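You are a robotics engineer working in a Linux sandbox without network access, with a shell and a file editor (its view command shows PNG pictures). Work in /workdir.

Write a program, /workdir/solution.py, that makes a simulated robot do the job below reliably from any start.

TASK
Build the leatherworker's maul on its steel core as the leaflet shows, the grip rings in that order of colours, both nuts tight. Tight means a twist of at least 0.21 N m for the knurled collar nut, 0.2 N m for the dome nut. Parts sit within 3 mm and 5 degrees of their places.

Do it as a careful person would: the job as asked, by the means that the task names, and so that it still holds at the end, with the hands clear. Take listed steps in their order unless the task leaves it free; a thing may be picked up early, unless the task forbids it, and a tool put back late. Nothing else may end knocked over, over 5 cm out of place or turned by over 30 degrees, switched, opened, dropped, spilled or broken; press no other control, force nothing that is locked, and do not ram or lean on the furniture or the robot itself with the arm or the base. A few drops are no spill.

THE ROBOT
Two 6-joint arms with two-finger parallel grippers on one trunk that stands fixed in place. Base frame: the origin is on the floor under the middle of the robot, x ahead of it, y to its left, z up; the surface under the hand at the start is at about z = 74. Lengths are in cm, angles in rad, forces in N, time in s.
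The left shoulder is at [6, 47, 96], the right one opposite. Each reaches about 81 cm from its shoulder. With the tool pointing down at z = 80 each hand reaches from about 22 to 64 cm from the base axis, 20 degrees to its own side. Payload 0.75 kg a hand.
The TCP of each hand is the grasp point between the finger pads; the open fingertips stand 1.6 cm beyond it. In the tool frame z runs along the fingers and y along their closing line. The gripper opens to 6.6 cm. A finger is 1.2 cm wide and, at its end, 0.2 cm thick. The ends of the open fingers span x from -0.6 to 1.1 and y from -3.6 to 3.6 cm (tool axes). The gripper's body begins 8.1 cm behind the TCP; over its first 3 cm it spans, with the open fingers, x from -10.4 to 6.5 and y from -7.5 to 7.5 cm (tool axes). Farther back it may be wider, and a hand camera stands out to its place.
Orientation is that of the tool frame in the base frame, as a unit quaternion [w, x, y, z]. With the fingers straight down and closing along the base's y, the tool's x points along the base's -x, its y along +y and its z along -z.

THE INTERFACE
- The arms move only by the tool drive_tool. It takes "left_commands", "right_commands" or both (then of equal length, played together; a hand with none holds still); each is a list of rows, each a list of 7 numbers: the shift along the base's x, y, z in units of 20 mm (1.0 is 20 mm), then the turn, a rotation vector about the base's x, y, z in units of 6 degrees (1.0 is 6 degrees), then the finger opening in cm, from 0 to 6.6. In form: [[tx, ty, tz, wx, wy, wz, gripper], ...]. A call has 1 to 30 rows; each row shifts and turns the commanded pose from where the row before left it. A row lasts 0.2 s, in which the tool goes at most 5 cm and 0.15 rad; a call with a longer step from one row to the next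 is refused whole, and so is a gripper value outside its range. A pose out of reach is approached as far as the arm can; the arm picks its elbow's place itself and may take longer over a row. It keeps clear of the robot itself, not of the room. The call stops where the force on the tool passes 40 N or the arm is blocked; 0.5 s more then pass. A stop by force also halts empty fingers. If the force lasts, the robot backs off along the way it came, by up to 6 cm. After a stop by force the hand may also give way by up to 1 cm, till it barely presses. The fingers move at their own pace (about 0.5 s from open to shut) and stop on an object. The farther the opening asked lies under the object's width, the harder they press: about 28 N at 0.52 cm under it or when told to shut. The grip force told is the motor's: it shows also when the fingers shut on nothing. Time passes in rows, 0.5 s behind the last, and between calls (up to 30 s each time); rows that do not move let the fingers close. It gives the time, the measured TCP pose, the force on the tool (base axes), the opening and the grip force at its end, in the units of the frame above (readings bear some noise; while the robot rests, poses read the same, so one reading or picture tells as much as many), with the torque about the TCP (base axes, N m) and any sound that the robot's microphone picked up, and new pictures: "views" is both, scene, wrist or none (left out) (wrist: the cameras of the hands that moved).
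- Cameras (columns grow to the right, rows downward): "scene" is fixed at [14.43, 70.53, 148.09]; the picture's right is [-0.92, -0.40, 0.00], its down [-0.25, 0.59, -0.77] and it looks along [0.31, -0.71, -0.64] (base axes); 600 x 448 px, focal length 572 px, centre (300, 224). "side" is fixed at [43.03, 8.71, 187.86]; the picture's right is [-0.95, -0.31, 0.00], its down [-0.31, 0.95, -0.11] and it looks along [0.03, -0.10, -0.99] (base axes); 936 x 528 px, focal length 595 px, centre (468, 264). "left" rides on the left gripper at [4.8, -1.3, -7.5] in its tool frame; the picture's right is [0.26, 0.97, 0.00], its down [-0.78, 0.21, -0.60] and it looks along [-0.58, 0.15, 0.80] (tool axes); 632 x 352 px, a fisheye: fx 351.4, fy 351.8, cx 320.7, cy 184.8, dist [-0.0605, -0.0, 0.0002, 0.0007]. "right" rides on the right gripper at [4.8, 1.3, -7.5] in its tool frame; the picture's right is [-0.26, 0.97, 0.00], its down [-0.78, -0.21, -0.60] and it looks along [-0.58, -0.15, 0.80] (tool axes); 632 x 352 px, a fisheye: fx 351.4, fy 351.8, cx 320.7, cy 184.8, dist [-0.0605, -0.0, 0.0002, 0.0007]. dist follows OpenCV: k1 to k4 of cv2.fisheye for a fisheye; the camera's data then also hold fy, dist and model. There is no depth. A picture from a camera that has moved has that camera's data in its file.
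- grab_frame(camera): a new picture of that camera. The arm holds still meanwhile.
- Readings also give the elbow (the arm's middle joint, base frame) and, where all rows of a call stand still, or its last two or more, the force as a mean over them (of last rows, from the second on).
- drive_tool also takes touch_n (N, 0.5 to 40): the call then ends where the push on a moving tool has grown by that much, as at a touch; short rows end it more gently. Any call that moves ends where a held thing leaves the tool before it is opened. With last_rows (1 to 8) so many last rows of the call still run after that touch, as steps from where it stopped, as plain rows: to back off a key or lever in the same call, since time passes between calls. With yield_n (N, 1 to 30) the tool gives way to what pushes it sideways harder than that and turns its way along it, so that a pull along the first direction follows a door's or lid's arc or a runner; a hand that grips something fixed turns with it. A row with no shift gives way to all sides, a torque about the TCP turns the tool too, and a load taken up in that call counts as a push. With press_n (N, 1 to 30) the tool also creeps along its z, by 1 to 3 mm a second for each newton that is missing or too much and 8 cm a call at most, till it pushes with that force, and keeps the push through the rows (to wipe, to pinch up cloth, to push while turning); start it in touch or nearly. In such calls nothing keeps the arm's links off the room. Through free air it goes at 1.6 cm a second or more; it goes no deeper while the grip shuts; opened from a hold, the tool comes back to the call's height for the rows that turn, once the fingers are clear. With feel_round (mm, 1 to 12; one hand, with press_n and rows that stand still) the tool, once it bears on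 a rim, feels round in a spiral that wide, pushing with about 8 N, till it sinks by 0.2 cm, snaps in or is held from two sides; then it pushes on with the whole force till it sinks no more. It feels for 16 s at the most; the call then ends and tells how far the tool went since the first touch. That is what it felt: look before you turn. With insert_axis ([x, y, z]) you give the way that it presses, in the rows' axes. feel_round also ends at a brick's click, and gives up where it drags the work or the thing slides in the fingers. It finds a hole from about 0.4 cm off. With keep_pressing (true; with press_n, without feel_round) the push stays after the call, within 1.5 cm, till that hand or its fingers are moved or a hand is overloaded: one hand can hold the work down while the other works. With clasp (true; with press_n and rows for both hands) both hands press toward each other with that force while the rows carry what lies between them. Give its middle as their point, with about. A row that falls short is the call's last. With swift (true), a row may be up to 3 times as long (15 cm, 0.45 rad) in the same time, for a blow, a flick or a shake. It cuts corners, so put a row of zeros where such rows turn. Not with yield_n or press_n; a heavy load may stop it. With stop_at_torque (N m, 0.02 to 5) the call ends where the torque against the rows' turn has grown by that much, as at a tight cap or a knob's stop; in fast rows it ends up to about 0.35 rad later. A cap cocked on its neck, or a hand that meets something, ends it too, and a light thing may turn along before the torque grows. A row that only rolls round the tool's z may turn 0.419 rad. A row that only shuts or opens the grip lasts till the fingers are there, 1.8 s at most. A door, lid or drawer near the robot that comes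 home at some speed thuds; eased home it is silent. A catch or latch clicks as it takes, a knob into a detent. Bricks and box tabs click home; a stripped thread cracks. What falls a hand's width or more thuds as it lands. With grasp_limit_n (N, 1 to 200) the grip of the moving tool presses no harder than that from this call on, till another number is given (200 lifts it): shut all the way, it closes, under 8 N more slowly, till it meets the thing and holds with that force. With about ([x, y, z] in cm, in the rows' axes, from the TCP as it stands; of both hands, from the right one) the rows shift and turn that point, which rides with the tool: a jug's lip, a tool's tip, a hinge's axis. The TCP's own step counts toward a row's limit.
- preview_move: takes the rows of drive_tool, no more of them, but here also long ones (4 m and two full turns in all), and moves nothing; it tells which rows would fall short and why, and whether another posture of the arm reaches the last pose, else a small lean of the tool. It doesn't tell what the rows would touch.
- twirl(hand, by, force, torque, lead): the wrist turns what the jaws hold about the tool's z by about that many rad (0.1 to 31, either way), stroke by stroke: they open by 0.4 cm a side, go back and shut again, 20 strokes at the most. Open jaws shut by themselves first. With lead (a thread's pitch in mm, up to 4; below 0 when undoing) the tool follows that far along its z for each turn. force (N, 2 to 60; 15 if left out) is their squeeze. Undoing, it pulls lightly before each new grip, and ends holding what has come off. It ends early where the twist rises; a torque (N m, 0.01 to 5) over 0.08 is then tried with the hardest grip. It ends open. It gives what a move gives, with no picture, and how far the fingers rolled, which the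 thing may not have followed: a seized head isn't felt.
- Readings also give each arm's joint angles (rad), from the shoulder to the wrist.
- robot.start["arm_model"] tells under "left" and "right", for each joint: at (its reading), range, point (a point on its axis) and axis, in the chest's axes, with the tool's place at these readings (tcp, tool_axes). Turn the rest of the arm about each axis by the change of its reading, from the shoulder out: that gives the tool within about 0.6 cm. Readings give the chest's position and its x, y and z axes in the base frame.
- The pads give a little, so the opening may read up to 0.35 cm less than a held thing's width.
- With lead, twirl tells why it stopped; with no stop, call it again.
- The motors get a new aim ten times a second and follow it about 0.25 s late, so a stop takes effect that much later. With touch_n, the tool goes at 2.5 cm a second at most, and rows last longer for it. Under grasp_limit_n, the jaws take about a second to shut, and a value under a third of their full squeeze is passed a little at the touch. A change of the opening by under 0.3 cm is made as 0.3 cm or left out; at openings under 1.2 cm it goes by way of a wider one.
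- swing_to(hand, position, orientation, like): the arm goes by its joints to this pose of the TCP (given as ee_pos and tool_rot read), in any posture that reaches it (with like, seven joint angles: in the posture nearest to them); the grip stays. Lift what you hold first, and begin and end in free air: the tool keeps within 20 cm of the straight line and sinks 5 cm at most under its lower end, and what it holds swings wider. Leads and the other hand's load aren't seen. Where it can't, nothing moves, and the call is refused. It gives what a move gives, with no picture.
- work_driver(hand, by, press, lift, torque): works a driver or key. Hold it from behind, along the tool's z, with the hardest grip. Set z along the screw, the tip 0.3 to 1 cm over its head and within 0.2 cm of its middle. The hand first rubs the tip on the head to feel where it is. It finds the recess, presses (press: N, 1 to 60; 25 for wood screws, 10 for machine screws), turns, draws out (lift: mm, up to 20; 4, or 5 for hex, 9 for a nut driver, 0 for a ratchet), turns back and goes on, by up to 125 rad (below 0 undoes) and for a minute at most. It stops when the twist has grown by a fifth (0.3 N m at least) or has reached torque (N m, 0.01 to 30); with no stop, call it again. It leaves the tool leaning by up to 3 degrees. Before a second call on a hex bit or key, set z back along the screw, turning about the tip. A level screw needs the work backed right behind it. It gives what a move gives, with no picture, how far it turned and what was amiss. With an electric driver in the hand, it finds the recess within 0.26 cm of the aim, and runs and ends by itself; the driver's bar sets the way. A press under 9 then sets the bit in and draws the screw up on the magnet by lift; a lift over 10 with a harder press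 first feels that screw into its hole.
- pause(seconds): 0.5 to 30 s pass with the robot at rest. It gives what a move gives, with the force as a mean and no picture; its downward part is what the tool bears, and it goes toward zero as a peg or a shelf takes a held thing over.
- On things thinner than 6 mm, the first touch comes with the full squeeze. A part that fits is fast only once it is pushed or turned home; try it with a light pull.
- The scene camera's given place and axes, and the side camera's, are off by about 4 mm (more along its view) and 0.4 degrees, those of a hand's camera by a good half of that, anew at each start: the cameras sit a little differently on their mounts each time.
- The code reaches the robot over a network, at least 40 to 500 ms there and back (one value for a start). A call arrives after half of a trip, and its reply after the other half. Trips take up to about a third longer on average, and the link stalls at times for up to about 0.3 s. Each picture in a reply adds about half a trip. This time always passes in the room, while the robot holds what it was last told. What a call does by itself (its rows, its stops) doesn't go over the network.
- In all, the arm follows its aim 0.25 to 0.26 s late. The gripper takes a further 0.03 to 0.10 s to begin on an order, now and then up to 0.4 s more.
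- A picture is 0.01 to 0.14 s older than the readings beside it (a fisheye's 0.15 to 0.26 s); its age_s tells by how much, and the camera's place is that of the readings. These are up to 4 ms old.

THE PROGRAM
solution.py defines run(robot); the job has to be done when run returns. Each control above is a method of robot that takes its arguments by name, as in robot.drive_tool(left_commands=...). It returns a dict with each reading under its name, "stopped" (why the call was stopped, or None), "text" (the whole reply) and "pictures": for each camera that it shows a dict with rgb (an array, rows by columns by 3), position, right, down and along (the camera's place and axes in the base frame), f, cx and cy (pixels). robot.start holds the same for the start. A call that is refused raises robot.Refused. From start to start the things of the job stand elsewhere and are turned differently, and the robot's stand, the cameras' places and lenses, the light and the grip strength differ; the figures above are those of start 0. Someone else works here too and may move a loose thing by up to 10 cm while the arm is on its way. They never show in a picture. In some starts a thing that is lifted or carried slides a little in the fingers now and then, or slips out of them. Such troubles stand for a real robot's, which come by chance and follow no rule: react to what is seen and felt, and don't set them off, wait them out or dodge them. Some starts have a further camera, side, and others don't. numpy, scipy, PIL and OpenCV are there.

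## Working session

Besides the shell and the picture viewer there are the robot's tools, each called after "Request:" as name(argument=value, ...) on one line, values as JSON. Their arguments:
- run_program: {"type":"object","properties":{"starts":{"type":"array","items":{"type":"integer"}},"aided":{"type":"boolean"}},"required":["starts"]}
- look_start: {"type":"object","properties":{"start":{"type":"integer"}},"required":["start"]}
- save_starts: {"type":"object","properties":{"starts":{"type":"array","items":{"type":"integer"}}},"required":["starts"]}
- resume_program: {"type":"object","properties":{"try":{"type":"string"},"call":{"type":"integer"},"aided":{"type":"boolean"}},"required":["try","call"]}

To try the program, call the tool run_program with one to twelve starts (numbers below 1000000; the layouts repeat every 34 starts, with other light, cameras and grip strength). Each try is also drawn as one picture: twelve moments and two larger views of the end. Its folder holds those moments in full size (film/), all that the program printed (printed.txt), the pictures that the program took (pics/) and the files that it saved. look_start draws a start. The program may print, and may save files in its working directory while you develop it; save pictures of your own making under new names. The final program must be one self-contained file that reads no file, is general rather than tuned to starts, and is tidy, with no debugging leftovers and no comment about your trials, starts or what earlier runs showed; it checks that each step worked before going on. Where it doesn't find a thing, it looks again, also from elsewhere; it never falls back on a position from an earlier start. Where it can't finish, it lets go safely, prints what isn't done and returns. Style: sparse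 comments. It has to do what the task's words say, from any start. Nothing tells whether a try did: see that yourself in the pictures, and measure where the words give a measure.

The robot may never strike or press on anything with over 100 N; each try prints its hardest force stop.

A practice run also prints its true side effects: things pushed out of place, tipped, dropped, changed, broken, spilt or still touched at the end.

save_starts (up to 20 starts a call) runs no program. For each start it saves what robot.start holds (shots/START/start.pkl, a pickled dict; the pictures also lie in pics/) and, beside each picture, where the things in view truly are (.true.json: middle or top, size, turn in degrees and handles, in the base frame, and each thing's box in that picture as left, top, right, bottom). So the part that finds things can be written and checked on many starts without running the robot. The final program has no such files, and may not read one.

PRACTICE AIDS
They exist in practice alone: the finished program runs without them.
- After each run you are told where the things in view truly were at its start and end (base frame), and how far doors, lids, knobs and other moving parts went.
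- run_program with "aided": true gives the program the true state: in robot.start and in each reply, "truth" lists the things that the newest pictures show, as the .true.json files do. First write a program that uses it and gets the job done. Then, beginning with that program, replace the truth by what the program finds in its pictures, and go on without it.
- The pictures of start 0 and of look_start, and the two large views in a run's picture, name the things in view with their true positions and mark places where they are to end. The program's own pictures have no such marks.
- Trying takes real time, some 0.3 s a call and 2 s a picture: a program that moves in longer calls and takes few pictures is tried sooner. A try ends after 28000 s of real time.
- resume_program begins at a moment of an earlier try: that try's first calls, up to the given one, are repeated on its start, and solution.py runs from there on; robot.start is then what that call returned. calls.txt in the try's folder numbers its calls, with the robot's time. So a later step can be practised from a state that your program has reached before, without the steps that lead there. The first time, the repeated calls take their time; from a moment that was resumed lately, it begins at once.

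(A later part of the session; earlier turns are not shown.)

```bash
cd /workdir; grep -n "fetch pommel" runs/009_start12/log.txt | head -2; awk '/fetch pommel/{f=1} f' runs/009_start12/log.txt | grep -v "^   \[" | cut -c1-200 | head -120
```

```text
671:fetch pommel [ 64.46 -39.63  75.65] [ 0. -0.  1.] right True 0.58 1019.4
679:fetch pommel [ 64.45 -39.55  75.56] [0.05 0.03 1.  ] right True 0.85 1027.7
fetch pommel [ 64.46 -39.63  75.65] [ 0. -0.  1.] right True 0.58 1019.4
      T [ 60.5  -39.98  81.04] [('pommel', [64.6, -39.7, 75.6], 0, 133.0), ('nut', [48.5, -30.0, 76.2], 0, 176.0)]
locate pommel right [-0.14  0.07 -0.  ] 0.41 [1.]
      T [ 63.16 -41.58  81.87] [('pommel', [64.6, -39.7, 75.6], 0, 133.0), ('nut', [48.5, -30.0, 76.2], 0, 176.0)]
identify pommel right [ 64.45 -39.55  75.56] [0.05 0.03 1.  ] [0.56 0.57] [(array([0., 0., 1.]), np.float64(0.42)), (array([ 1.,  0., -0.]), np.float64(0.07)), (array([ 0.9, -0.4, -0. ]), np.float64(0
fetch pommel [ 64.45 -39.55  75.56] [0.05 0.03 1.  ] right True 0.85 1027.7
 at None [0.09 0.07 0.02] [ 2.2 -0.2  2.4] 30.0 [ 0.07  0.8   1.39  0.27  0.48 -0.46]
 width 3.47 [ 0.12  0.12 -0.01] 25.1
      T [ 64.49 -39.5   80.57] [('pommel', [64.4, -39.8, 79.0], 1, 133.0), ('leaflet', [80.7, -34.9, 87.3], 0, -96.0)]
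 held [-0.03 -0.06 -0.03] [-1.04 -0.4   0.6 ] 0.56 [0.9] 3.47 1
      T [ 50.68 -13.5  101.  ] [('pommel', [50.8, -13.8, 99.3], 2, -170.0), ('ring', [51.0, -13.5, 94.3], 0, -95.0)]
 held [0.04 0.01 0.01] [-0.06 -0.69  0.05] 0.63 [0.9] 3.47 1
      T [ 50.93 -13.31  99.81] [('pommel', [50.8, -13.7, 98.1], 2, 150.0), ('ring', [51.0, -13.5, 94.3], 0, -95.0)]
 held [ 0.02 -0.06 -0.1 ] [ 0.66 -2.35 -0.31] 0.55 [0.79] 3.47 6
 tip [0. 0.] [ 50.94 -13.39  96.8 ] [0. 0. 0.]
 over True (0, 0) 0.0 [ 0.63  0.4   1.3   0.04  0.96 -0.01]
  sink [-0.02 -0.02  0.54] [-6.02  0.14 -3.  ]
  sink [ 0.04 -0.04  0.46] [-3.84 -0.12  0.  ]
  sink [ 0.15 -0.02  0.29] [-4.38  0.16 -1.3 ]
  sink [ 0.17 -0.01  0.13] [-2.4  0.3 -0.4]
  sink [ 0.2  -0.05  0.05] [-1.16 -0.38  0.2 ]
  sink [ 0.09 -0.03 -0.54] [-7.52  0.14 -2.3 ]
  sink [ 0.13 -0.02 -0.69] [-3.14 -0.52 -0.8 ]
  sink [ 0.26  0.   -0.72] [-0.48  0.36  1.8 ]
      T [ 51.18 -13.05  98.3 ] [('pommel', [51.0, -13.4, 96.6], 1, 150.0), ('ring', [51.0, -13.4, 94.3], 0, -95.0)]
 held [0.01 0.05 0.  ] [-0.24  0.99  0.11] 0.58 [0.9] 3.47 1
 in [ 0.25  0.04 -0.72] [-0.6  0.   1.8]
 down 20.2 None [0.05 0.04 0.11] [7.9 4.1 1.4]
      T [ 51.01 -13.22  97.73] [('pommel', [50.9, -13.5, 96.0], 1, 150.0), ('ring', [51.0, -13.5, 94.3], 0, -95.0)]
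 held [-0.08  0.01  0.07] [-0.08  0.84  0.03] 0.51 [0.9] 3.47 6
 down [-0.05 -0.01  0.07] [ 0.  -0.6  1. ]
      T [ 47.28 -15.81  98.31] [('pommel', [50.9, -13.5, 95.3], 0, 151.0), ('ring', [50.9, -13.5, 94.3], 0, -95.0)]
 foot pommel 19.7 [0.14 0.11 0.01] 0.42 [1.]
fetch dome nut [ 48.39 -29.9   76.25] [ 0. -0.  1.] right True 1.66 1074.4
      T [ 41.57 -31.86  85.07] [('nut', [48.5, -30.0, 76.2], 0, 176.0), ('ring', [51.0, -13.5, 85.5], 0, 58.0)]
      T [ 47.86 -30.5   83.58] [('nut', [48.5, -30.0, 76.2], 0, 176.0), ('nut', [51.0, -13.5, 84.3], 0, -56.0)]
identify dome nut right [ 48.29 -29.87  76.25] [-0.14 -0.12  0.98] [0.49 0.53] [(array([-0., -0.,  1.]), np.float64(0.42)), (array([-0. , -1. ,  0.1]), np.float64(0.25)), (array([ 0.4, -0.9,  0. ]), n
fetch dome nut [ 48.29 -29.87  76.25] [-0.14 -0.12  0.98] right True 1.58 1081.5
 at None [-0.06 -0.01  0.02] [-3.   0.   2.4] 35.0 [ 0.22  0.52  2.21 -0.77 -0.46  0.4 ]
 width 2.5 [-0.06  0.05  0.04] 25.0
      T [ 48.11 -30.04  80.83] [('nut', [48.6, -30.0, 79.8], 1, 176.0), ('head', [51.1, -13.5, 79.5], 0, -39.0)]
 held [ 0.19 -0.05 -0.07] [-0.92  6.44  0.64] 0.56 [0.75] 2.5 1
      T [ 50.38 -13.25 101.17] [('nut', [50.7, -13.5, 100.1], 3, 132.0), ('pommel', [50.9, -13.5, 95.3], 0, 151.0)]
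 held [-0.07 -0.02  0.07] [ 1.11  1.97 -1.03] 0.61 [0.73] 2.5 1
      T [ 50.7  -13.53 100.01] [('nut', [51.0, -13.5, 98.8], 2, 173.0), ('pommel', [50.9, -13.5, 95.3], 0, 151.0)]
 held [-0.04  0.03 -0.1 ] [ 0.05  0.07 -0.05] 0.57 [0.7] 2.5 1
 tip [0 0] [ 50.94 -13.39  96.8 ] [0. 0. 0.]
 over True (0, 0) 0.0 [ 0.62  0.25  1.64  0.08  0.48 -0.05]
  sink [-0.02 -0.02  0.53] [ 3.92 -0.44 -2.1 ]
  sink [ 0.05 -0.06  0.56] [0.84 0.12 0.8 ]
  sink [-0.01 -0.07  0.39] [ 0.96 -0.22  1.  ]
  sink [-0.04 -0.06 -0.21] [-2.48 -0.14 -0.8 ]
  sink [-0.02 -0.05 -0.29] [-1.14  0.48  0.6 ]
  sink [ 0.01 -0.03 -0.3 ] [-1.36  1.02  2.5 ]
  sink [ 0.01 -0.01 -0.31] [-4.36  0.52  3.5 ]
  sink [ 0.03 -0.01 -0.32] [-3.34  0.38  5.3 ]
  sink [ 0.08 -0.02 -0.32] [-5.94  1.58  6.8 ]
      T [ 50.78 -13.47  98.66] [('nut', [51.1, -13.4, 97.6], 0, 173.0), ('pommel', [51.1, -13.5, 95.4], 0, 150.0)]
 held [0.12 0.02 0.05] [-0.87 -3.04  0.79] 0.36 [0.75] 2.5 6
 in [ 0.32  0.03 -0.26] [-5.1 -3.5  8. ]
      T [ 50.61 -13.57  99.85] [('nut', [51.0, -13.5, 98.7], 2, 173.0), ('pommel', [51.0, -13.6, 95.3], 0, 150.0)]
 held [-0.06  0.02  0.04] [-0.24  0.13  0.2 ] 0.53 [0.71] 2.5 1
 tip [0 0] [ 50.94 -13.39  96.8 ] [0. 0. 0.]
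 over False (0.14, 0) 0.0 [ 0.63  0.27  1.59  0.02  0.56 -0.01]
  sink [-0.    0.07  0.54] [-1.56  0.42 -1.9 ]
  sink [0.01 0.08 0.53] [-1.22 -0.46  0.3 ]
  sink [-0.04  0.11  0.31] [-4.22 -0.46 -2.  ]
  sink [0.04 0.13 0.17] [-1.4 -0.7  0.3]
  sink [-0.03  0.13 -0.18] [-4.58 -0.44 -1.  ]
  sink [ 0.02  0.1  -0.21] [-5.26 -1.18  0.7 ]
  sink [ 0.07  0.1  -0.21] [-2.76 -0.68  4.1 ]
  sink [ 0.08  0.14 -0.19] [-4.52  0.14  2.9 ]
  sink [ 0.12  0.12 -0.2 ] [-5.  -0.   6.9]
      T [ 50.83 -13.32  98.69] [('nut', [51.1, -13.3, 97.6], 0, 173.0), ('pommel', [51.2, -13.4, 95.4], 0, 153.0)]
 held [-0.06 -0.03 -0.03] [ 1.32 -1.82 -1.09] 0.35 [0.75] 2.5 6
 in [ 0.25  0.04 -0.24] [-3.8 -4.   7.6]
 start 10 None [-0.11 -0.03  0.03] [-3.3 -3.9 -2.7] [ 0.26 -0.06  0.07]
 start 10 None [-0.02 -0.05  0.02] [-4.1 -8.  -1.2] [ 0.2  -0.07  0.15]
      T [ 46.98 -10.53  99.66] [('nut', [51.0, -13.5, 97.5], 0, 99.0), ('pommel', [51.1, -13.5, 95.3], 0, 152.0)]
 foot dome nut 21.5 [ 0.04 -0.03 -0.15] 0.48 [1.]
sweep 80.0 [ 75. -75.]
      T [ 51.35 -14.39  98.21] [('nut', [51.0, -13.5, 97.5], 0, 99.0), ('pommel', [51.1, -13.5, 95.3], 0, 152.0)]
 foot dome nut 21.35 [-0.02 -0.04 -0.01] 0.31 [0.79]
0 foot 21.35 True w 2.5 24.9 [ 0.  -0.8  2.7] [-0.03 -0.04  0.03] 1170.1
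     None [ 0.15 -0.05 -0.06] [-0.31  0.18  0.03] [-3.5 -7.3 -0.9] [0.   0.01 0.15] 2.5 []
      T [ 51.36 -14.29  98.06] [('nut', [51.0, -13.5, 97.5], 0, -49.0), ('pommel', [51.1, -13.5, 95.3], 0, 152.0)]
 foot dome nut 21.3 [-0.04 -0.03 -0.02] 0.33 [0.8]
1 foot 21.29 True w 2.52 25.0 [-8.5 -2.5  1. ] [-0.04  0.03 -0.07] 1183.5
     None [ 0.08 -0.04  0.1 ] [-0.27  0.    0.1 ] [-2.5 -4.9  0.7] [-0.03  0.    0.18] 2.52 []
      T [ 51.36 -14.33  97.97] [('nut', [51.0, -13.5, 97.4], 0, 161.0), ('pommel', [51.0, -13.5, 95.3], 0, 151.0)]
 foot dome nut 21.24 [-0.03 -0.03 -0.01] 0.31 [0.8]
2 foot 21.23 True w 2.5 25.0 [-7.  -2.   0.9] [-0.05 -0.09 -0.08] 1196.8
     None [ 0.05 -0.    0.09] [-0.21 -0.11  0.2 ] [-2.9 -5.8  0.7] [-0.02  0.03  0.15] 2.5 []
      T [ 51.39 -14.3   97.92] [('nut', [51.0, -13.5, 97.4], 0, 11.0), ('pommel', [51.1, -13.5, 95.3], 0, 151.0)]
 foot dome nut 21.18 [-0.05 -0.04 -0.01] 0.35 [0.85]
3 foot 21.17 True w 2.5 25.1 [-8.3 -1.9  0. ] [-0.02 -0.05 -0.12] 1210.0
     None [ 0.06 -0.    0.08] [-0.18 -0.2  -0.06] [-2.9 -5.3  0.4] [0.01 0.05 0.15] 2.5 []
      T [ 51.36 -14.41  97.79] [('nut', [51.0, -13.5, 97.3], 0, -139.0), ('pommel', [51.0, -13.5, 95.3], 0, 151.0)]
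 foot dome nut 21.12 [-0.03 -0.02 -0.04] 0.25 [0.93]
4 foot 21.12 True w 2.48 24.6 [-5.2 -1.5  0.2] [-0.02 -0.09 -0.15] 1225.5
     None [ 0.02 -0.09 -0.03] [-0.02  0.01  0.06] [-3.  -6.  -0.1] [0.03 0.   0.16] 2.48 []
      T [ 51.41 -14.43  97.8 ] [('nut', [51.0, -13.5, 97.3], 0, 72.0), ('pommel', [51.1, -13.5, 95.3], 0, 151.0)]
 foot dome nut 21.07 [-0.05 -0.01  0.02] 0.29 [0.8]
5 foot 21.08 True w 2.48 25.4 [-7.5 -2.9  1.8] [-0.09 -0.02 -0.09] 1240.1
     None [-0.03 -0.11  0.08] [ 0.12 -0.12  0.02] [-2.9 -6.6  0.3] [-0.04 -0.03  0.15] 2.5 []
      T [ 51.43 -14.35  97.76] [('nut', [51.0, -13.5, 97.2], 0, -78.0), ('pommel', [51.1, -13.5, 95.3], 0, 151.0)]
 foot dome nut 21.03 [-0.05  0.07  0.02] 0.29 [0.88]
6 foot 21.04 True w 2.5 24.6 [-3.8 -2.9 -0.1] [-0.03 -0.04 -0.11] 1254.4
     None [ 0.02 -0.01  0.08] [ 0.03 -0.09 -0.06] [-3.2 -7.2 -0.3] [-0.02  0.05  0.18] 2.5 []
      T [ 51.24 -14.45  97.71] [('nut', [51.0, -13.5, 97.2], 0, 133.0), ('pommel', [51.0, -13.5, 95.3], 0, 151.0)]
 foot dome nut 20.99 [-0.05 -0.02 -0.01] 0.28 [0.84]
7 foot 20.98 True w 2.5 24.9 [ 0.7  0.2 -0.2] [ 0.08 -0.01 -0.07] 1269.9
     None [ 0.08 -0.07  0.06] [-0.06 -0.07 -0.13] [-2.7 -6.6  0.5] [-0.01  0.04  0.16] 2.5 []
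      T [ 51.33 -14.32  97.66] [('nut', [51.0, -13.5, 97.1], 0, -16.0), ('pommel', [51.0, -13.5, 95.3], 0, 151.0)]
 foot dome nut 20.93 [-0.02  0.04  0.17] 0.17 [0.93]
8 foot 20.93 True w 2.52 25.0 [-6.7 -2.   1.7] [-0.08 -0.06 -0.1 ] 1283.2
     None [ 0.04 -0.02  0.09] [-0.09 -0.22  0.02] [-3.6 -4.9  1.8] [0.03 0.07 0.16] 2.52 []
      T [ 51.32 -14.36  97.61] [('nut', [51.0, -13.5, 97.1], 0, -166.0), ('pommel', [51.1, -13.5, 95.3], 0, 151.0)]
 foot dome nut 20.88 [-0.04  0.01 -0.  ] 0.23 [0.84]
9 foot 20.88 True w 2.5 25.3 [-7.8 -2.8  0.5] [-0.06  0.02 -0.09] 1296.5
```

```bash
cd /workdir; for r in 012 013 014; do echo == $r; grep -v "^      T\|^   \[" runs/${r}_start12/log.txt | cut -c1-170 | head -48; done
```

```text
== 012
Thu Dec 31 01:57:27 2026
core [ 50.92 -13.41  96.8 ]
[('bras', 138.0), ('dome', 167.0), ('maul', -92.0)]
2 0 {'stop_at_torque': 0.03} dt 8.4 yaw 24.21 None [0.11] [ 4.9  1.2 -2.3]  []
2 0 {'stop_at_torque': 0.08} dt 8.5 yaw 24.11 None [0.05] [ 4.2  1.4 -2.3]  []
2 1 {} dt 5.5 yaw 24.0 None [0.22 0.16 0.15 0.13 0.13] [ 5.6  1.9 -3.3] [('bras', 136.0), ('dome', 165.0), ('maul', -92.0)] []
2 1 {'stop_at_torque': 0.05} dt 1.3 yaw 70.18 stopped in row 3 (right hand): the torque grew by the amount [-0.16] [-7.1 -0.2 -3.4] [('bras', 137.0), ('dome', 166.0), ('m
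2 1 {'stop_at_torque': 0.1} dt 3.2 yaw 62.24 stopped in row 6 (right hand): the torque grew by the amount [-0.18] [-5.4 -0.8 -0.1] [('bras', 136.0), ('dome', 165.0), ('ma
2 1 {'stop_at_torque': 0.15} dt 5.6 yaw 50.4 stopped in row 12 (right hand): the torque grew by the amoun [-0.19] [-3.3 -0.2 -0.3] [('bras', 134.0), ('dome', 163.0), ('ma
2 1 {'stop_at_torque': 0.2} dt 9.6 yaw 24.28 None [0.22] [ 4.1  1.1 -5. ] [('bras', 131.0), ('dome', 160.0), ('maul', -92.0)] []
8 0 {'stop_at_torque': 0.03} dt 2.5 yaw 24.32 None [0.06] [ 4.3  1.2 -2.9]  []
8 0 {'stop_at_torque': 0.08} dt 2.5 yaw 24.31 None [0.06] [ 5.1  1.8 -2.5]  []
8 1 {} dt 2.2 yaw 24.3 None [0.19 0.18 0.11 0.09 0.12] [ 6.1  1.8 -5.4] [('bras', 131.0), ('dome', 160.0), ('maul', -92.0)] []
8 1 {'stop_at_torque': 0.05} dt 1.1 yaw 70.53 stopped in row 3 (right hand): the torque grew by the amount [-0.25] [-7.2 -2.5 -3.6] [('bras', 133.0), ('dome', 162.0), ('m
8 1 {'stop_at_torque': 0.1} dt 2.1 yaw 54.02 stopped in row 5 (right hand): the torque grew by the amount [-0.24] [-4.4 -1.4 -2.1] [('bras', 134.0), ('dome', 163.0), ('ma
8 1 {'stop_at_torque': 0.15} dt 3.3 yaw 39.39 stopped in row 6 (right hand): the torque grew by the amount [-0.22] [-4.2 -1.1 -0.2] [('bras', 132.0), ('dome', 160.0), ('m
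8 1 {'stop_at_torque': 0.2} dt 3.4 yaw 24.45 None [0.23] [6.3 3.3 0.1] [('bras', 129.0), ('dome', 158.0), ('maul', -92.0)] []
16 0 {'stop_at_torque': 0.03, 'swift': True} dt 1.8 yaw 24.34 None [0.09] [ 4.9  1.3 -3.8]  []
16 0 {'stop_at_torque': 0.08, 'swift': True} dt 1.7 yaw 24.5 None [0.08] [ 4.2  1.  -1.5]  []
16 1 {'swift': True} dt 1.5 yaw 24.71 None [0.22 0.21 0.18 0.2  0.2 ] [ 6.5  5.3 -4.3] [('bras', 129.0), ('dome', 157.0), ('maul', -92.0)] []
16 1 {'stop_at_torque': 0.05, 'swift': True} dt 1.1 yaw 67.89 stopped in row 2 (right hand): the torque grew by the amount [-0.17] [-4.8 -0.2 -1.7] [('bras', 132.0), ('do
16 1 {'stop_at_torque': 0.1, 'swift': True} dt 1.7 yaw 32.83 stopped in row 3 (right hand): the torque grew by the amount [-0.19] [-3.7 -1.   0.5] [('bras', 129.0), ('dom
16 1 {'stop_at_torque': 0.15, 'swift': True} dt 1.7 yaw 24.38 None [0.17] [ 4.8  1.5 -5.2] [('bras', 128.0), ('dome', 157.0), ('maul', -92.0)] []
top 0 [ 0.62  0.89  0.42  0.05  1.82 -0.02] [0.35 0.   0.77]
False [-0.08 -0.03 -0.63] [('bras', 128.0), ('dome', 157.0), ('maul', -92.0)]
twirl 0.15 the twist at the wrist rose to the torque asked for clock: 1677.5
left_ee_pos: [21.7, 51.62, 104.21]
left_tool_rot: [-0.007, -0.003, 1.0, -0.01]
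left_force: [0.4, 0.5, -0.3]
left_mean force: [-0.34, 0.28, -0.16]
left_wrist_torque: [0.02, 0.02, -0.01]
left_width: 4.25
left_finger_force: 0.1
left_joint angles: [-0.305, -0.644, 0.0, 2.194, 0.014, 1.611, -0.297]
left_elbow: [-6.61, 43.0, 123.61]
right_ee_pos: [50.99, -13.49, 94.87]
right_tool_rot: [-0.037, -0.199, 0.979, 0.004]
right_force: [5.6, 4.0, 0.0]
right_mean force: [3.45, 2.63, -0.8]
right_wrist_torque: [-0.09, 0.08, -0.02]
right_width: 5.36
right_finger_force: 0.1
right_joint angles: [0.627, 0.981, 0.0, 0.354, 0.04, 1.873, 0.236]
right_elbow: [28.9, -30.41, 107.82]
chest position: [-0.01, 0.02, 95.99]
chest axes: [[1.0, 0.0, 0.0], [0.0, 1.0, 0.0], [0.0, 0.0, 1.0]]
fingers rolled: 0.087
strokes: 3
== 013
Thu Dec 31 02:17:36 2026
core [ 50.92 -13.41  96.8 ]
ref
     0.16 HIT  yaw 44.0 True 2.52 2.52 -0.2 [ 0.57  4.79 -0.99] [] 
     0.2 None yaw 18.24 True 2.52 2.48 0.19 [ 2.95 -3.07  5.62] [] [('bras', 135.0, 0), ('dome', 164.0, 0), ('maul', -92.0, 0)]
tip.15
     0.16 None yaw 18.71 True 2.52 2.48 0.21 [ 3.91 -3.07  4.76] [] [('bras', 134.0, 0), ('dome', 163.0, 0), ('maul', -92.0, 0)]
tip-.1
     0.16 stopped in row 9 (right hand): the held thing left the tool; the comma yaw 18.02 True 2.5 0.0 0.01 [ 0.7  0.5 -1.1] [] 
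     0.2 stopped in row 9 (right hand): the held thing left the tool; the comma yaw 17.98 True 2.5 0.0 0.07 [ 0.73 -0.87 -0.61] [] 
     0.25 stopped in row 9 (right hand): the held thing left the tool; the comma yaw 17.7 False 2.5 0.0 -0.02 [ 0.6   0.63 -1.1 ] [] 
     0.32 stopped in row 9 (right hand): the held thing left the tool; the comma yaw 17.94 True 2.5 0.0 0.03 [ 0.3  -0.43 -1.63] [] 
     0.42 stopped in row 7 (right hand): the held thing left the tool; the comma yaw 35.14 True 2.5 0.0 -0.08 [-0.03  2.32 -1.63] [] 
tip-.35
     0.16 stopped in row 3 (right hand): the held thing left the tool; the comma yaw 57.51 True 2.45 0.0 -0.15 [ 0.35  2.48 -0.87] [] 
     0.2 stopped in row 3 (right hand): the held thing left the tool; the comma yaw 56.55 True 2.45 0.0 -0.13 [ 0.41  1.45 -0.65] [] 
     0.25 stopped in row 3 (right hand): the held thing left the tool; the comma yaw 56.18 False 2.45 0.0 -0.09 [-0.92  3.78 -1.69] [] 
     0.32 stopped in row 4 (right hand): the held thing left the tool; the comma yaw 57.9 True 2.45 0.0 -0.08 [-0.48  6.23 -1.7 ] [] 
     0.42 stopped in row 5 (right hand): the held thing left the tool; the comma yaw 50.5 False 2.45 0.0 -0.13 [-1.    4.71 -2.04] [] 
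withdraw
     0.16 HIT  yaw 33.55 True 2.32 2.2 -0.18 [ 0.13  3.16 -1.56] [] 
     0.2 None yaw 18.74 True 2.41 2.16 0.19 [-1.19 -2.34  5.48] [] [('bras', 129.0, 4), ('dome', 157.0, 4), ('maul', -91.0, 4)]
advance
     0.16 stopped in row 3 (right hand): the held thing left the tool; the comma yaw 60.22 True 2.45 0.0 -0.1 [-0.55  4.27 -1.3 ] [] 
     0.2 stopped in row 3 (right hand): the held thing left the tool; the comma yaw 56.44 True 2.47 0.0 -0.12 [ 0.84  4.16 -0.83] [] 
     0.25 stopped in row 3 (right hand): the held thing left the tool; the comma yaw 56.93 True 2.45 0.0 -0.07 [ 0.33  1.9  -1.44] [] 
     0.32 stopped in row 3 (right hand): the held thing left the tool; the comma yaw 57.39 True 2.45 0.0 -0.12 [-0.07  5.11 -1.37] [] 
     0.42 stopped in row 3 (right hand): the held thing left the tool; the comma yaw 56.33 True 2.45 0.0 -0.11 [-0.51 -0.58 -0.53] [] 
deep
     0.16 None yaw 18.24 True 2.21 2.0 0.14 [ 3.35 -2.19  6.21] [] [('bras', 128.0, 3), ('dome', 157.0, 3), ('maul', -91.0, 3)]
roll
     0.16 HIT  yaw 40.75 True 2.57 2.39 -0.19 [ 3.32  4.79 -1.48] [] 
     0.2 None yaw 16.25 True 2.57 2.3 0.25 [ 0.92 -4.19  6.83] [] [('bras', 127.0, 2), ('dome', 155.0, 2), ('maul', -92.0, 2)]
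descend
     0.16 stopped in row 3 (right hand): the held thing left the tool; the comma yaw 59.08 True 2.16 0.0 -0.07 [ 0.39  0.97 -0.55] [] 
     0.2 stopped in row 3 (right hand): the held thing left the tool; the comma yaw 59.91 True 2.14 0.0 -0.14 [-0.11  4.85 -1.07] [] 
     0.25 stopped in row 3 (right hand): the held thing left the tool; the comma yaw 59.34 True 2.16 0.0 -0.12 [-0.14  3.59 -0.75] [] 
     0.32 stopped in row 3 (right hand): the held thing left the tool; the comma yaw 58.41 True 2.23 0.0 -0.08 [-1.85  1.41 -0.59] [] 
     0.42 stopped in row 3 (right hand): the held thing left the tool; the comma yaw 59.44 True 2.18 0.0 -0.14 [-0.26  3.55  0.55] [] 
low
     0.16 None yaw 18.83 True 2.5 2.52 0.22 [ 3.87 -2.44  5.34] [] [('bras', 126.0, 0), ('dome', 154.0, 0), ('maul', -92.0, 0)]
t60
     0.16 None yaw 19.02 True 2.5 2.52 0.22 [-0.83 -1.16  4.94] [] [('bras', 125.0, 0), ('dome', 153.0, 0), ('maul', -92.0, 0)]
t45
     0.16 None yaw 18.97 True 2.5 2.45 0.22 [-4.17 -2.97  6.24] [] [('bras', 124.0, 1), ('dome', 152.0, 1), ('maul', -92.0, 1)]
t45tip
     0.16 None yaw 18.37 True 2.5 2.5 0.22 [-4.11 -3.06  4.77] [] [('bras', 123.0, 0), ('dome', 151.0, 0), ('maul', -92.0, 0)]
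t25
== 014
Thu Dec 31 02:42:02 2026
core [ 50.92 -13.41  96.8 ]
(0.0, 0.0)
loosen
   22 72 1.7 grip 24.8 dt 6.7 torque -0.12 nut,pommel (5.0, 5.0) []
   22 72 1.7 grip 25.1 dt 6.6 torque -0.17 nut,pommel (34.0, 11.0) []
limit 6
   72 22 7 grip 6.2 dt 2.1 torque 0.04 nut,pommel (33.0, 11.0) []
limit 11
   72 22 7 grip 9.7 dt 2.4 torque 0.17 nut,pommel (28.0, 10.0) []
   72 22 7 grip 10.0 dt 2.1 torque 0.15 nut,pommel (26.0, 9.0) []
limit 17
   72 22 7 grip 15.4 dt 2.2 torque 0.12 nut,pommel (19.0, 8.0) []
   72 22 7 grip 16.1 dt 2.3 torque 0.19 nut,pommel (16.0, 6.0) []
limit 200
   72 22 7 grip 25.4 dt 2.1 torque 0.24 nut,pommel (8.0, 5.0) []
   72 22 7 grip 25.1 dt 2.5 torque 0.19 nut,pommel (6.0, 3.0) []
loosen
   22 72 1.7 grip 24.8 dt 6.6 torque -0.14 nut,pommel (34.0, 10.0) []
weak creep
   72 22 7 grip 12.0 dt 2.2 torque 0.08 nut,pommel (23.0, 9.0) []
   72 22 7 grip 12.0 dt 2.1 torque 0.09 nut,pommel (21.0, 8.0) []
   72 22 7 grip 12.1 dt 2.1 torque 0.11 nut,pommel (20.0, 6.0) []
   72 22 0.85 grip 12.3 dt 13.2 torque 0.13 nut,pommel (14.0, 1.0) []
   72 22 0.85 grip 12.1 dt 13.3 torque 0.14 nut,pommel (11.0, -2.0) []
   72 22 0.85 grip 11.9 dt 13.2 torque 0.17 nut,pommel (9.0, -4.0) []
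   72 22 0.85 grip 12.1 dt 13.3 torque 0.12 nut,pommel (7.0, -6.0) []
   72 22 0.85 grip 12.6 dt 13.1 torque 0.13 nut,pommel (5.0, -8.0) []
   72 22 0.85 grip 12.3 dt 13.1 torque 0.2 nut,pommel (4.0, -9.0) []
   72 22 0.85 grip 12.2 dt 13.7 torque 0.1 nut,pommel (3.0, -10.0) []
full
   72 22 7 grip 25.5 dt 2.3 torque 0.14 nut,pommel (2.0, -11.0) []
   72 22 7 grip 25.0 dt 2.1 torque 0.14 nut,pommel (1.0, -11.0) []
   72 22 0.85 grip 24.9 dt 13.2 torque 0.17 nut,pommel (-2.0, -15.0) []
   72 22 0.85 grip 25.0 dt 13.0 torque 0.17 nut,pommel (-6.0, -19.0) []
   72 22 0.85 grip 25.1 dt 13.1 torque 0.23 nut,pommel (-9.0, -21.0) []
Thu Dec 31 03:09:11 2026
```

```bash
cd /workdir; awk '/fetch head/{f=1} f' runs/009_start0/log.txt | grep -v "stock\|  sink" | cut -c1-230 | head -120
```

```text
fetch head [61.17  9.47 78.5 ] [-0.  0.  1.] left False 3.72 39.6
      T [47.68 16.76 88.59] [('ring', [42.9, 16.1, 75.7], 0, -43.0), ('plate', [52.8, 9.4, 75.6], 0, 115.0)]
locate head left [-0.11  0.05 -0.  ] 0.47 [1.]
   [5]
fetch head [61.06  9.52 78.5 ] [0. 0. 1.] left False 3.72 98.6
 at None [-0.23  0.17 -0.38] [ 1.7 -1.6  0.8] 30.0 [-0.6   1.01  0.86  0.04  0.78 -0.08]
MISHAP Traceback (most recent call last):
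  File "solution.py", line 1408, in fetch
    self.pick(arm, part, grip, frame)
    ~~~~~~~~~^^^^^^^^^^^^^^^^^^^^^^^^
  File "solution.py", line 1338, in pick
    raise Mishap(f"the fingers don't get round the {kind.name}")
<run_path>.Mishap: the fingers don't get round the head

      T [23.89 39.93 99.88] [('ring', [39.4, 27.6, 75.7], 0, -46.0), ('ring', [46.7, 29.4, 75.7], 0, -125.0)]
      T [ 39.96  41.99 101.  ] [('ring', [46.7, 29.4, 75.7], 0, -125.0), ('ring', [39.4, 27.6, 75.7], 0, -46.0)]
      T [ 51.86  40.02 101.09] [('duster', [54.5, 48.6, 75.9], None, None), ('ring', [56.9, 31.8, 75.7], 0, 120.0)]
      T [ 37.86  21.97 102.28] [('ring', [39.4, 27.6, 75.7], 0, -46.0), ('ring', [42.9, 16.1, 75.7], 0, -43.0)]
      T [ 32.96   6.92 101.14] [('core', [51.0, -3.5, 86.0], 0, -90.0), ('ring', [32.3, 13.4, 74.5], 0, 107.0)]
      T [23.96 18.04 98.11] [('ring', [32.3, 13.4, 74.5], 0, 107.0), ('ring', [39.4, 27.6, 75.7], 0, -46.0)]
      T [29.97 14.03 92.04] [('ring', [32.3, 13.4, 74.5], 0, 107.0), ('ring', [42.9, 16.1, 75.7], 0, -43.0)]
      T [31.03 32.93 90.06] [('ring', [39.4, 27.6, 75.7], 0, -46.0), ('ring', [46.7, 29.4, 75.7], 0, -125.0)]
      T [ 23.92 -39.92 100.  ] [('nut', [47.1, -26.5, 75.9], 0, 38.0), ('pommel', [38.5, -17.1, 75.3], 39, -30.0)]
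      T [ 40.08 -41.89 101.05] [('nut', [47.1, -26.5, 75.9], 0, 38.0), ('pommel', [38.5, -17.1, 75.3], 39, -30.0)]
      T [ 51.96 -39.93 101.08] [('nut', [47.1, -26.5, 75.9], 0, 38.0), ('nut', [71.2, -34.2, 75.0], 180, -18.0)]
      T [ 37.99 -22.09 102.27] [('pommel', [38.5, -17.1, 75.3], 39, -30.0), ('core', [51.0, -3.5, 86.0], 0, -90.0)]
      T [ 32.86  -6.88 100.88] [('core', [51.0, -3.5, 86.0], 0, -90.0), ('ring', [42.4, -5.4, 75.7], 0, -6.0)]
      T [ 24.04 -18.02  97.98] [('pommel', [38.5, -17.1, 75.3], 39, -30.0), ('ring', [42.4, -5.4, 75.7], 0, -6.0)]
      T [ 30.05 -13.96  92.07] [('pommel', [38.5, -17.1, 75.3], 39, -30.0), ('ring', [42.4, -5.4, 75.7], 0, -6.0)]
      T [ 30.99 -32.99  90.04] [('nut', [47.1, -26.5, 75.9], 0, 38.0), ('pommel', [38.5, -17.1, 75.3], 39, -30.0)]
fetch head [61.15  9.44 78.5 ] [-0. -0.  1.] left False 3.72 148.2
      T [47.47 16.99 88.86] [('ring', [42.9, 16.1, 75.7], 0, -43.0), ('plate', [52.8, 9.4, 75.6], 0, 115.0)]
locate head left [-0.08  0.08 -0.  ] 0.46 [1.]
   [6]
fetch head [61.07  9.52 78.5 ] [0. 0. 1.] left False 3.72 190.8
 at None [-0.07  0.03 -0.04] [ 1.8 -1.   1.6] 30.0 [-0.6   1.    0.87  0.04  0.76 -0.08]
 width 5.48 [-0.09  0.01 -0.09] 28.2
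      T [60.83  9.75 83.57] [('head', [61.1, 9.5, 81.3], 0, -110.0), ('plate', [52.8, 9.4, 75.6], 0, 115.0)]
   [7]
 held [ 0.15  0.05 -0.22] [ 0.27  0.21 -0.16] 0.65 [0.69] 5.48 1
      T [33.01  2.89 82.78] [('head', [33.4, 2.7, 80.3], 1, -131.0), ('ring', [43.4, 0.8, 75.7], 0, 146.0)]
   [8]
 held [ 0.04  0.01 -0.03] [-0.05  0.43  0.03] 0.59 [0.69] 5.48 1
 put [33.    2.62 77.3 ] None [-0.    0.09  0.01] [ 0.9 -0.5  4.5]
fetch head [33.    2.62 77.3 ] [0. 0. 1.] right True 1.64 186.9
      T [ 30.53 -12.42  87.55] [('pommel', [38.5, -17.1, 75.3], 39, -30.0), ('ring', [42.4, -5.4, 75.7], 0, -6.0)]
locate head right [ 0.09 -0.04 -0.  ] 0.46 [1.]
   [9]
fetch head [33.09  2.58 77.3 ] [0. 0. 1.] right True 1.64 222.0
 at None [ 0.07 -0.02  0.03] [-1.5 -1.9  1.7] 60.0 [ 1.05  0.68  1.95  0.09 -0.53 -0.03]
 width 5.51 [0.09 0.01 0.03] 28.3
      T [32.61  1.74 82.31] [('head', [33.3, 2.4, 80.3], 0, -132.0), ('ring', [43.4, 0.8, 75.7], 0, 146.0)]
   [10]
 held [ 0.04 -0.03 -0.08] [-0.19  1.03  0.33] 0.49 [0.57] 5.51 1
MISHAP Traceback (most recent call last):
  File "solution.py", line 1441, in engage
    self.go(arm, min(sides, key=lambda q: 9 if q is None else strain(q) + 2 * (q is sides[2]) + 0.2 * abs(q - arm.q).max()), still=2)
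    ~~~~~~~^^^^^^^^^^^^^^^^^^^^^^^^^^^^^^^^^^^^^^^^^^^^^^^^^^^^^^^^^^^^^^^^^^^^^^^^^^^^^^^^^^^^^^^^^^^^^^^^^^^^^^^^^^^^^^^^^^^^^^^^^^
  File "solution.py", line 1206, in go
    raise Mishap(f"the {arm.name} arm was stopped: {stopped}")
<run_path>.Mishap: the right arm was stopped: stopped in row 6 (right hand): the held thing left the tool; the commanded pose is now the measured one

      T [24.07 39.91 99.83] [('ring', [39.4, 27.6, 75.7], 0, -46.0), ('ring', [46.7, 29.4, 75.7], 0, -125.0)]
      T [ 40.09  41.87 100.81] [('ring', [46.7, 29.4, 75.7], 0, -125.0), ('ring', [39.4, 27.6, 75.7], 0, -46.0)]
      T [ 52.22  39.88 101.  ] [('duster', [54.5, 48.6, 75.9], None, None), ('ring', [56.9, 31.8, 75.7], 0, 120.0)]
      T [ 38.06  21.93 102.  ] [('ring', [39.4, 27.6, 75.7], 0, -46.0), ('ring', [42.9, 16.1, 75.7], 0, -43.0)]
      T [ 32.93   6.88 100.95] [('head', [32.6, 0.1, 76.8], 90, -90.0), ('core', [51.0, -3.5, 86.0], 0, -90.0)]
      T [24.18 17.96 97.79] [('ring', [32.3, 13.4, 74.5], 0, 107.0), ('ring', [39.4, 27.6, 75.7], 0, -46.0)]
      T [29.98 14.05 91.92] [('ring', [32.3, 13.4, 74.5], 0, 107.0), ('head', [32.6, 0.1, 76.8], 90, -90.0)]
      T [30.91 32.96 89.92] [('ring', [39.4, 27.6, 75.7], 0, -46.0), ('ring', [46.7, 29.4, 75.7], 0, -125.0)]
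      T [ 23.87 -40.08 100.2 ] [('nut', [47.1, -26.5, 75.9], 0, 38.0), ('pommel', [38.5, -17.1, 75.3], 39, -30.0)]
      T [ 39.97 -42.16 101.03] [('nut', [47.1, -26.5, 75.9], 0, 38.0), ('pommel', [38.5, -17.1, 75.3], 39, -30.0)]
      T [ 52.02 -40.11 101.25] [('nut', [47.1, -26.5, 75.9], 0, 38.0), ('nut', [71.2, -34.2, 75.0], 180, -18.0)]
      T [ 37.93 -22.27 102.2 ] [('pommel', [38.5, -17.1, 75.3], 39, -30.0), ('core', [51.0, -3.5, 86.0], 0, -90.0)]
      T [ 33.08  -7.1  101.06] [('core', [51.0, -3.5, 86.0], 0, -90.0), ('head', [32.6, 0.1, 76.8], 90, -90.0)]
      T [ 23.9  -17.88  98.11] [('pommel', [38.5, -17.1, 75.3], 39, -30.0), ('head', [32.6, 0.1, 76.8], 90, -90.0)]
      T [ 30.08 -14.18  92.11] [('pommel', [38.5, -17.1, 75.3], 39, -30.0), ('head', [32.6, 0.1, 76.8], 90, -90.0)]
      T [ 31.05 -33.14  89.95] [('nut', [47.1, -26.5, 75.9], 0, 38.0), ('pommel', [38.5, -17.1, 75.3], 39, -30.0)]
fetch head [32.41  0.17 76.85] [ 1.    0.01 -0.01] right True 3.35 296.1
      T [28.58  1.31 95.02] [('head', [32.6, 0.1, 76.8], 90, -90.0), ('ring', [32.3, 13.4, 74.5], 0, 107.0)]
      T [25.16 -9.77 90.86] [('head', [32.6, 0.1, 76.8], 90, -90.0), ('pommel', [38.5, -17.1, 75.3], 39, -30.0)]
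identify head right [32.45  0.19 76.81] [1. 0. 0.] [0.77 0.54] [(array([-0.,  0.,  1.]), np.float64(0.11)), (array([1., 0., 0.]), np.float64(0.65)), (array([1., 0., 0.]), np.float64(0.65))]
   [11]
   [12]
fetch head [32.45  0.19 76.81] [1. 0. 0.] right True 3.43 314.6
 at None [ 0.04 -0.08 -0.07] [1.9 1.6 1.8] 65.0 [0.85 1.02 0.92 0.49 1.38 0.69]
 width 5.55 [ 0.03 -0.09 -0.1 ] 28.0
      T [34.24 -0.02 81.31] [('head', [32.5, -0.1, 80.4], 89, -91.0), ('ring', [42.4, -5.4, 75.7], 0, -6.0)]
   [13]
 held [-0.08 -0.1   0.06] [-0.51  1.61  1.1 ] 0.66 [0.45] 5.55 1
      T [ 49.98  -3.87 103.64] [('head', [51.1, -3.5, 101.8], 180, -23.0), ('core', [51.0, -3.5, 86.0], 0, -90.0)]
   [14]
 held [0.04 0.07 0.07] [ 0.07 -0.43 -0.13] 0.55 [0.61] 5.55 6
      T [ 49.9   -3.19 102.63] [('head', [51.1, -3.6, 100.8], 179, -62.0), ('core', [51.0, -3.5, 86.0], 0, -90.0)]
   [15]
 held [-0.06 -0.07  0.  ] [-0.02  0.12  0.04] 0.63 [0.57] 5.55 1
 tip [0 0] [50.81 -3.32 96.8 ] [0. 0. 0.]
   [16]
   [17]
 over True (0, 0) -50.0 [ 1.04  0.65  1.12 -1.15  1.12  1.56]
      T [ 49.83  -3.03 100.62] [('head', [51.1, -3.5, 98.8], 178, -63.0), ('core', [51.0, -3.5, 86.0], 0, -90.0)]
   [18]
 held [-0.01  0.01 -0.01] [ 0.09 -0.18 -0.2 ] 0.66 [0.57] 5.55 1
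 in [-0.14 -0.03 -1.24] [-2.7 -4.5 -2.1]
 down 16.05 None [-0.17 -0.13  0.04] [ 0.3  1.5 -0.2]
 down 11.2 None [-0.08  0.01 -0.03] [ 0.6  1.7 -0.6]
 down 6.35 None [-0.09 -0.05 -0.2 ] [-2.1 -6.4  0. ]
 down 1.5 None [-0.1  -0.02  0.02] [-2.5 -5.3  0.9]
      T [49.76 -3.17 81.76] [('head', [50.9, -3.5, 80.0], 180, -63.0), ('core', [51.0, -3.5, 86.0], 0, -90.0)]
   [19]
 held [ 0.02 -0.   -0.13] [ 0.14 -0.79 -0.29] 0.63 [0.59] 5.55 1
 down [-0.06 -0.02 -0.09] [-2.4 -4.3  0.6]
      T [45.33 -2.63 82.8 ] [('core', [51.0, -3.5, 86.0], 0, -90.0), ('head', [51.0, -3.5, 79.5], 180, -63.0)]
   [20]
 foot head 1.0 [ 0.01 -0.01 -0.15] 0.57 [0.7]
fetch plate [52.57  9.51 75.59] [ 0. -0.  1.] left False 3.62 269.3
      T [50.78 10.53 81.97] [('plate', [52.8, 9.4, 75.6], 0, 115.0), ('ring', [42.9, 16.1, 75.7], 0, -43.0)]
locate plate left [-0.01  0.1   0.  ] 0.33 [1.]
   [21]
      T [52.53 13.26 81.21] [('plate', [52.8, 9.4, 75.6], 0, 115.0), ('ring', [42.9, 16.1, 75.7], 0, -43.0)]
```

```bash
cd /workdir; awk '/fetch plate/{f=1} f' runs/009_start0/log.txt | grep -v "stock" | cut -c1-200 | head -75; ls runs/009_start0 | head -70
```

```text
fetch plate [52.57  9.51 75.59] [ 0. -0.  1.] left False 3.62 269.3
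      T [50.78 10.53 81.97] [('plate', [52.8, 9.4, 75.6], 0, 115.0), ('ring', [42.9, 16.1, 75.7], 0, -43.0)]
locate plate left [-0.01  0.1   0.  ] 0.33 [1.]
   [21]
      T [52.53 13.26 81.21] [('plate', [52.8, 9.4, 75.6], 0, 115.0), ('ring', [42.9, 16.1, 75.7], 0, -43.0)]
identify plate left [52.59  9.61 75.57] [0.01 0.01 1.  ] [0.32 0.56] [(array([0., 0., 1.]), np.float64(0.43)), (array([ 0., -1., -0.]), np.float64(0.12)), (array([-0.4, -0.9, -0. ]), np.float64(0.06))
   [22]
   [23]
      T [48.97  8.24 81.21] [('plate', [52.8, 9.4, 75.6], 0, 115.0), ('ring', [44.2, 0.7, 75.7], 0, 149.0)]
identify plate left [52.58  9.58 75.53] [0.   0.01 1.  ] [0.29 0.52 0.45] [(array([0., 0., 1.]), np.float64(0.35)), (array([-0.9, -0.4,  0. ]), np.float64(0.08)), (array([ 0., -1., -0.]), np.float64(0
   [24]
   [25]
   [26]
fetch plate [52.58  9.58 75.53] [0.   0.01 1.  ] left False 3.84 384.7
 at None [-0.02  0.02 -0.04] [ 1.8 -1.3  1.6] 15.0 [-0.66  0.94  1.06 -0.04  0.88  0.08]
 width 4.51 [ 0.01  0.02 -0.13] 27.3
      T [52.65  9.42 80.41] [('plate', [52.7, 9.4, 79.0], 0, 115.0), ('ring', [42.9, 16.1, 75.7], 0, -43.0)]
   [27]
 held [-0.05  0.08  0.15] [-0.59 -0.06  0.16] 0.28 [0.86] 4.48 6
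      T [33.04  2.44 79.45] [('plate', [33.2, 2.5, 77.9], 1, 95.0), ('ring', [44.2, 0.7, 75.7], 0, 149.0)]
   [28]
 held [ 0.07  0.01 -0.03] [ 0.05 -0.18 -0.01] 0.39 [0.85] 4.48 1
 put [33.    2.62 74.4 ] None [-0.04  0.06 -0.02] [0.2 0.4 1.7]
fetch plate [33.    2.62 74.4 ] [0. 0. 1.] right True 2.0 369.8
      T [29.77  0.6  80.01] [('plate', [33.1, 2.5, 74.4], 0, 94.0), ('ring', [32.3, 13.4, 74.5], 0, 107.0)]
locate plate right [ 0.03  0.01 -0.  ] 0.39 [1.]
   [29]
      T [32.6   0.38 80.79] [('plate', [33.1, 2.5, 74.4], 0, 94.0), ('ring', [42.4, -5.4, 75.7], 0, -6.0)]
identify plate right [33.02  2.64 74.41] [ 0.02 -0.02  1.  ] [0.38 0.41] [(array([ 0., -0.,  1.]), np.float64(0.38)), (array([-0.9, -0.4,  0. ]), np.float64(0.08)), (array([-0.7, -0.7,  0. ]), np.floa
   [30]
   [31]
      T [32.43  2.86 81.3 ] [('plate', [33.1, 2.5, 74.4], 0, 94.0), ('ring', [32.3, 13.4, 74.5], 0, 107.0)]
identify plate right [33.04  2.66 74.38] [ 0.02 -0.02  1.  ] [0.35 0.42 0.24] [(array([ 0., -0.,  1.]), np.float64(0.32)), (array([-0.9, -0.4, -0. ]), np.float64(0.07)), (array([-0.7, -0.7,  0. ]), np
   [32]
   [33]
   [34]
fetch plate [33.04  2.66 74.38] [ 0.02 -0.02  1.  ] right True 2.23 423.9
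 at None [-0.04  0.01 -0.07] [-1.3 -6.5  1.8] 45.0 [ 1.3   0.99  1.19 -0.83  1.08  1.97]
 width 4.48 [-0.02  0.04 -0.05] 27.9
      T [32.64  2.76 79.39] [('plate', [33.2, 2.5, 77.8], 0, 94.0), ('ring', [32.3, 13.4, 74.5], 0, 107.0)]
   [35]
 held [ 0.24 -0.25 -0.05] [-3.49 31.28  3.49] 0.35 [0.68] 4.48 6
      T [ 50.04  -4.62 100.45] [('plate', [50.5, -3.3, 99.2], 37, -179.0), ('core', [51.0, -3.5, 86.0], 0, -90.0)]
   [36]
 held [ 0.66  0.18 -0.04] [  2.7  -27.07  -1.49] 0.35 [0.93] 4.48 6
      T [49.6  -4.19 99.89] [('core', [51.0, -3.5, 86.0], 0, -90.0), ('head', [51.0, -3.5, 79.5], 180, -63.0)]
MISHAP Traceback (most recent call last):
  File "solution.py", line 1447, in engage
    self.inspect(arm, views[1])
    ~~~~~~~~~~~~^^^^^^^^^^^^^^^
  File "solution.py", line 1352, in inspect
    raise Mishap(f"the {held.kind.name} has slipped out")
<run_path>.Mishap: the plate has slipped out

      T [24.03 39.81 99.81] [('ring', [39.4, 27.6, 75.7], 0, -46.0), ('ring', [46.7, 29.4, 75.7], 0, -125.0)]
      T [ 39.9   41.87 100.75] [('ring', [46.7, 29.4, 75.7], 0, -125.0), ('ring', [39.4, 27.6, 75.7], 0, -46.0)]
      T [ 51.82  40.03 100.85] [('duster', [54.5, 48.6, 75.9], None, None), ('ring', [56.9, 31.8, 75.7], 0, 120.0)]
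      T [ 37.87  21.99 101.93] [('ring', [39.4, 27.6, 75.7], 0, -46.0), ('ring', [42.9, 16.1, 75.7], 0, -43.0)]
      T [ 33.1    6.99 100.82] [('core', [51.0, -3.5, 86.0], 0, -90.0), ('ring', [32.3, 13.4, 74.5], 0, 107.0)]
      T [24.   18.   97.93] [('ring', [32.3, 13.4, 74.5], 0, 107.0), ('ring', [39.4, 27.6, 75.7], 0, -46.0)]
      T [29.89 14.08 91.93] [('ring', [32.3, 13.4, 74.5], 0, 107.0), ('ring', [42.9, 16.1, 75.7], 0, -43.0)]
      T [30.83 33.1  89.98] [('ring', [39.4, 27.6, 75.7], 0, -46.0), ('ring', [46.7, 29.4, 75.7], 0, -125.0)]
      T [ 23.91 -39.95 100.14] [('nut', [47.1, -26.5, 75.9], 0, 38.0), ('pommel', [38.5, -17.1, 75.3], 39, -30.0)]
      T [ 39.86 -41.86 100.98] [('nut', [47.1, -26.5, 75.9], 0, 38.0), ('pommel', [38.5, -17.1, 75.3], 39, -30.0)]
      T [ 52.05 -40.03 101.1 ] [('nut', [47.1, -26.5, 75.9], 0, 38.0), ('nut', [71.4, -35.5, 75.2], 142, -39.0)]
      T [ 38.16 -22.11 102.22] [('pommel', [38.5, -17.1, 75.3], 39, -30.0), ('core', [51.0, -3.5, 86.0], 0, -90.0)]
      T [ 33.26  -6.98 101.24] [('core', [51.0, -3.5, 86.0], 0, -90.0), ('ring', [42.4, -5.4, 75.7], 0, -6.0)]
      T [ 23.93 -18.13  98.25] [('pommel', [38.5, -17.1, 75.3], 39, -30.0), ('ring', [42.4, -5.4, 75.7], 0, -6.0)]
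      T [ 29.93 -14.04  91.93] [('pommel', [38.5, -17.1, 75.3], 39, -30.0), ('ring', [42.4, -5.4, 75.7], 0, -6.0)]
      T [ 30.89 -32.94  89.93] [('nut', [47.1, -26.5, 75.9], 0, 38.0), ('pommel', [38.5, -17.1, 75.3], 39, -30.0)]
fetch plate [ 69.78 -31.72  74.48] [0.23 0.05 0.97] right True 4.65 515.1
      T [ 65.02 -30.67  78.62] [('plate', [70.0, -31.9, 74.4], 0, -51.0), ('nut', [71.4, -35.5, 75.2], 142, -39.0)]
      T [ 66.74 -33.89  80.07] [('plate', [70.0, -31.9, 74.4], 0, -51.0), ('nut', [71.4, -35.5, 75.2], 142, -39.0)]
identify plate right [ 69.9  -31.67  74.4 ] [ 0. -0.  1.] [0.43 0.22] [(array([ 0., -0.,  1.]), np.float64(0.32)), (array([-0.9, -0.4,  0. ]), np.float64(0.1)), (array([-0.7, -0.7,  0.1]), np.float64(
   [37]
calls.txt
d001_tip.jpg
d002_tip.jpg
d003_tip.jpg
d004_tip.jpg
d005_pick.jpg
d006_pick.jpg
d007_held.jpg
d008_held.jpg
d009_pick.jpg
d010_held.jpg
d011_ident.jpg
d012_ident.jpg
d013_held.jpg
d014_held.jpg
d015_held.jpg
d016_tip.jpg
d017_tip.jpg
d018_held.jpg
d019_held.jpg
d020_seat.jpg
d021_pick.jpg
d022_ident.jpg
d023_ident.jpg
d024_ident.jpg
d025_ident.jpg
d026_ident.jpg
d027_held.jpg
d028_held.jpg
d029_pick.jpg
d030_ident.jpg
d031_ident.jpg
d032_ident.jpg
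d033_ident.jpg
d034_ident.jpg
d035_held.jpg
d036_held.jpg
d037_ident.jpg
d038_ident.jpg
d039_ident.jpg
d040_ident.jpg
d041_ident.jpg
film
film.png
log.txt
pics
printed.txt
solution.py
survey.pkl
```

```bash
cd /workdir; cat tmp/mont.py; python3 tmp/mont.py 2 0.7 runs/009_start0/d029_pick.jpg runs/009_start0/d035_held.jpg runs/009_start0/d036_held.jpg runs/009_start0/d027_held.jpg runs/009_start0/d021_pick.jpg runs/009_start0/d028_held.jpg
```

```text
import sys,cv2,numpy as np,os
def mont(files,cols=2,scale=1.0,out='/workdir/tmp/a.png',crop=None):
    ims=[]
    for f in files:
        im=cv2.imread(f) if isinstance(f,str) else f
        if crop: im=im[crop[1]:crop[3],crop[0]:crop[2]]
        im=cv2.resize(im,None,fx=scale,fy=scale,interpolation=cv2.INTER_CUBIC if scale>1 else cv2.INTER_AREA)
        if isinstance(f,str): cv2.putText(im,os.path.basename(f)[:-4],(4,14),0,.5,(0,255,255),1)
        ims.append(im)
    h=max(i.shape[0] for i in ims);w=max(i.shape[1] for i in ims)
    ims=[cv2.copyMakeBorder(i,0,h-i.shape[0],0,w-i.shape[1],0) for i in ims]
    while len(ims)%cols: ims.append(ims[0]*0)
    cv2.imwrite(out,np.vstack([np.hstack(ims[i:i+cols]) for i in range(0,len(ims),cols)]))
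if __name__=='__main__':
    mont(sys.argv[3:],int(sys.argv[1]),float(sys.argv[2]))
```

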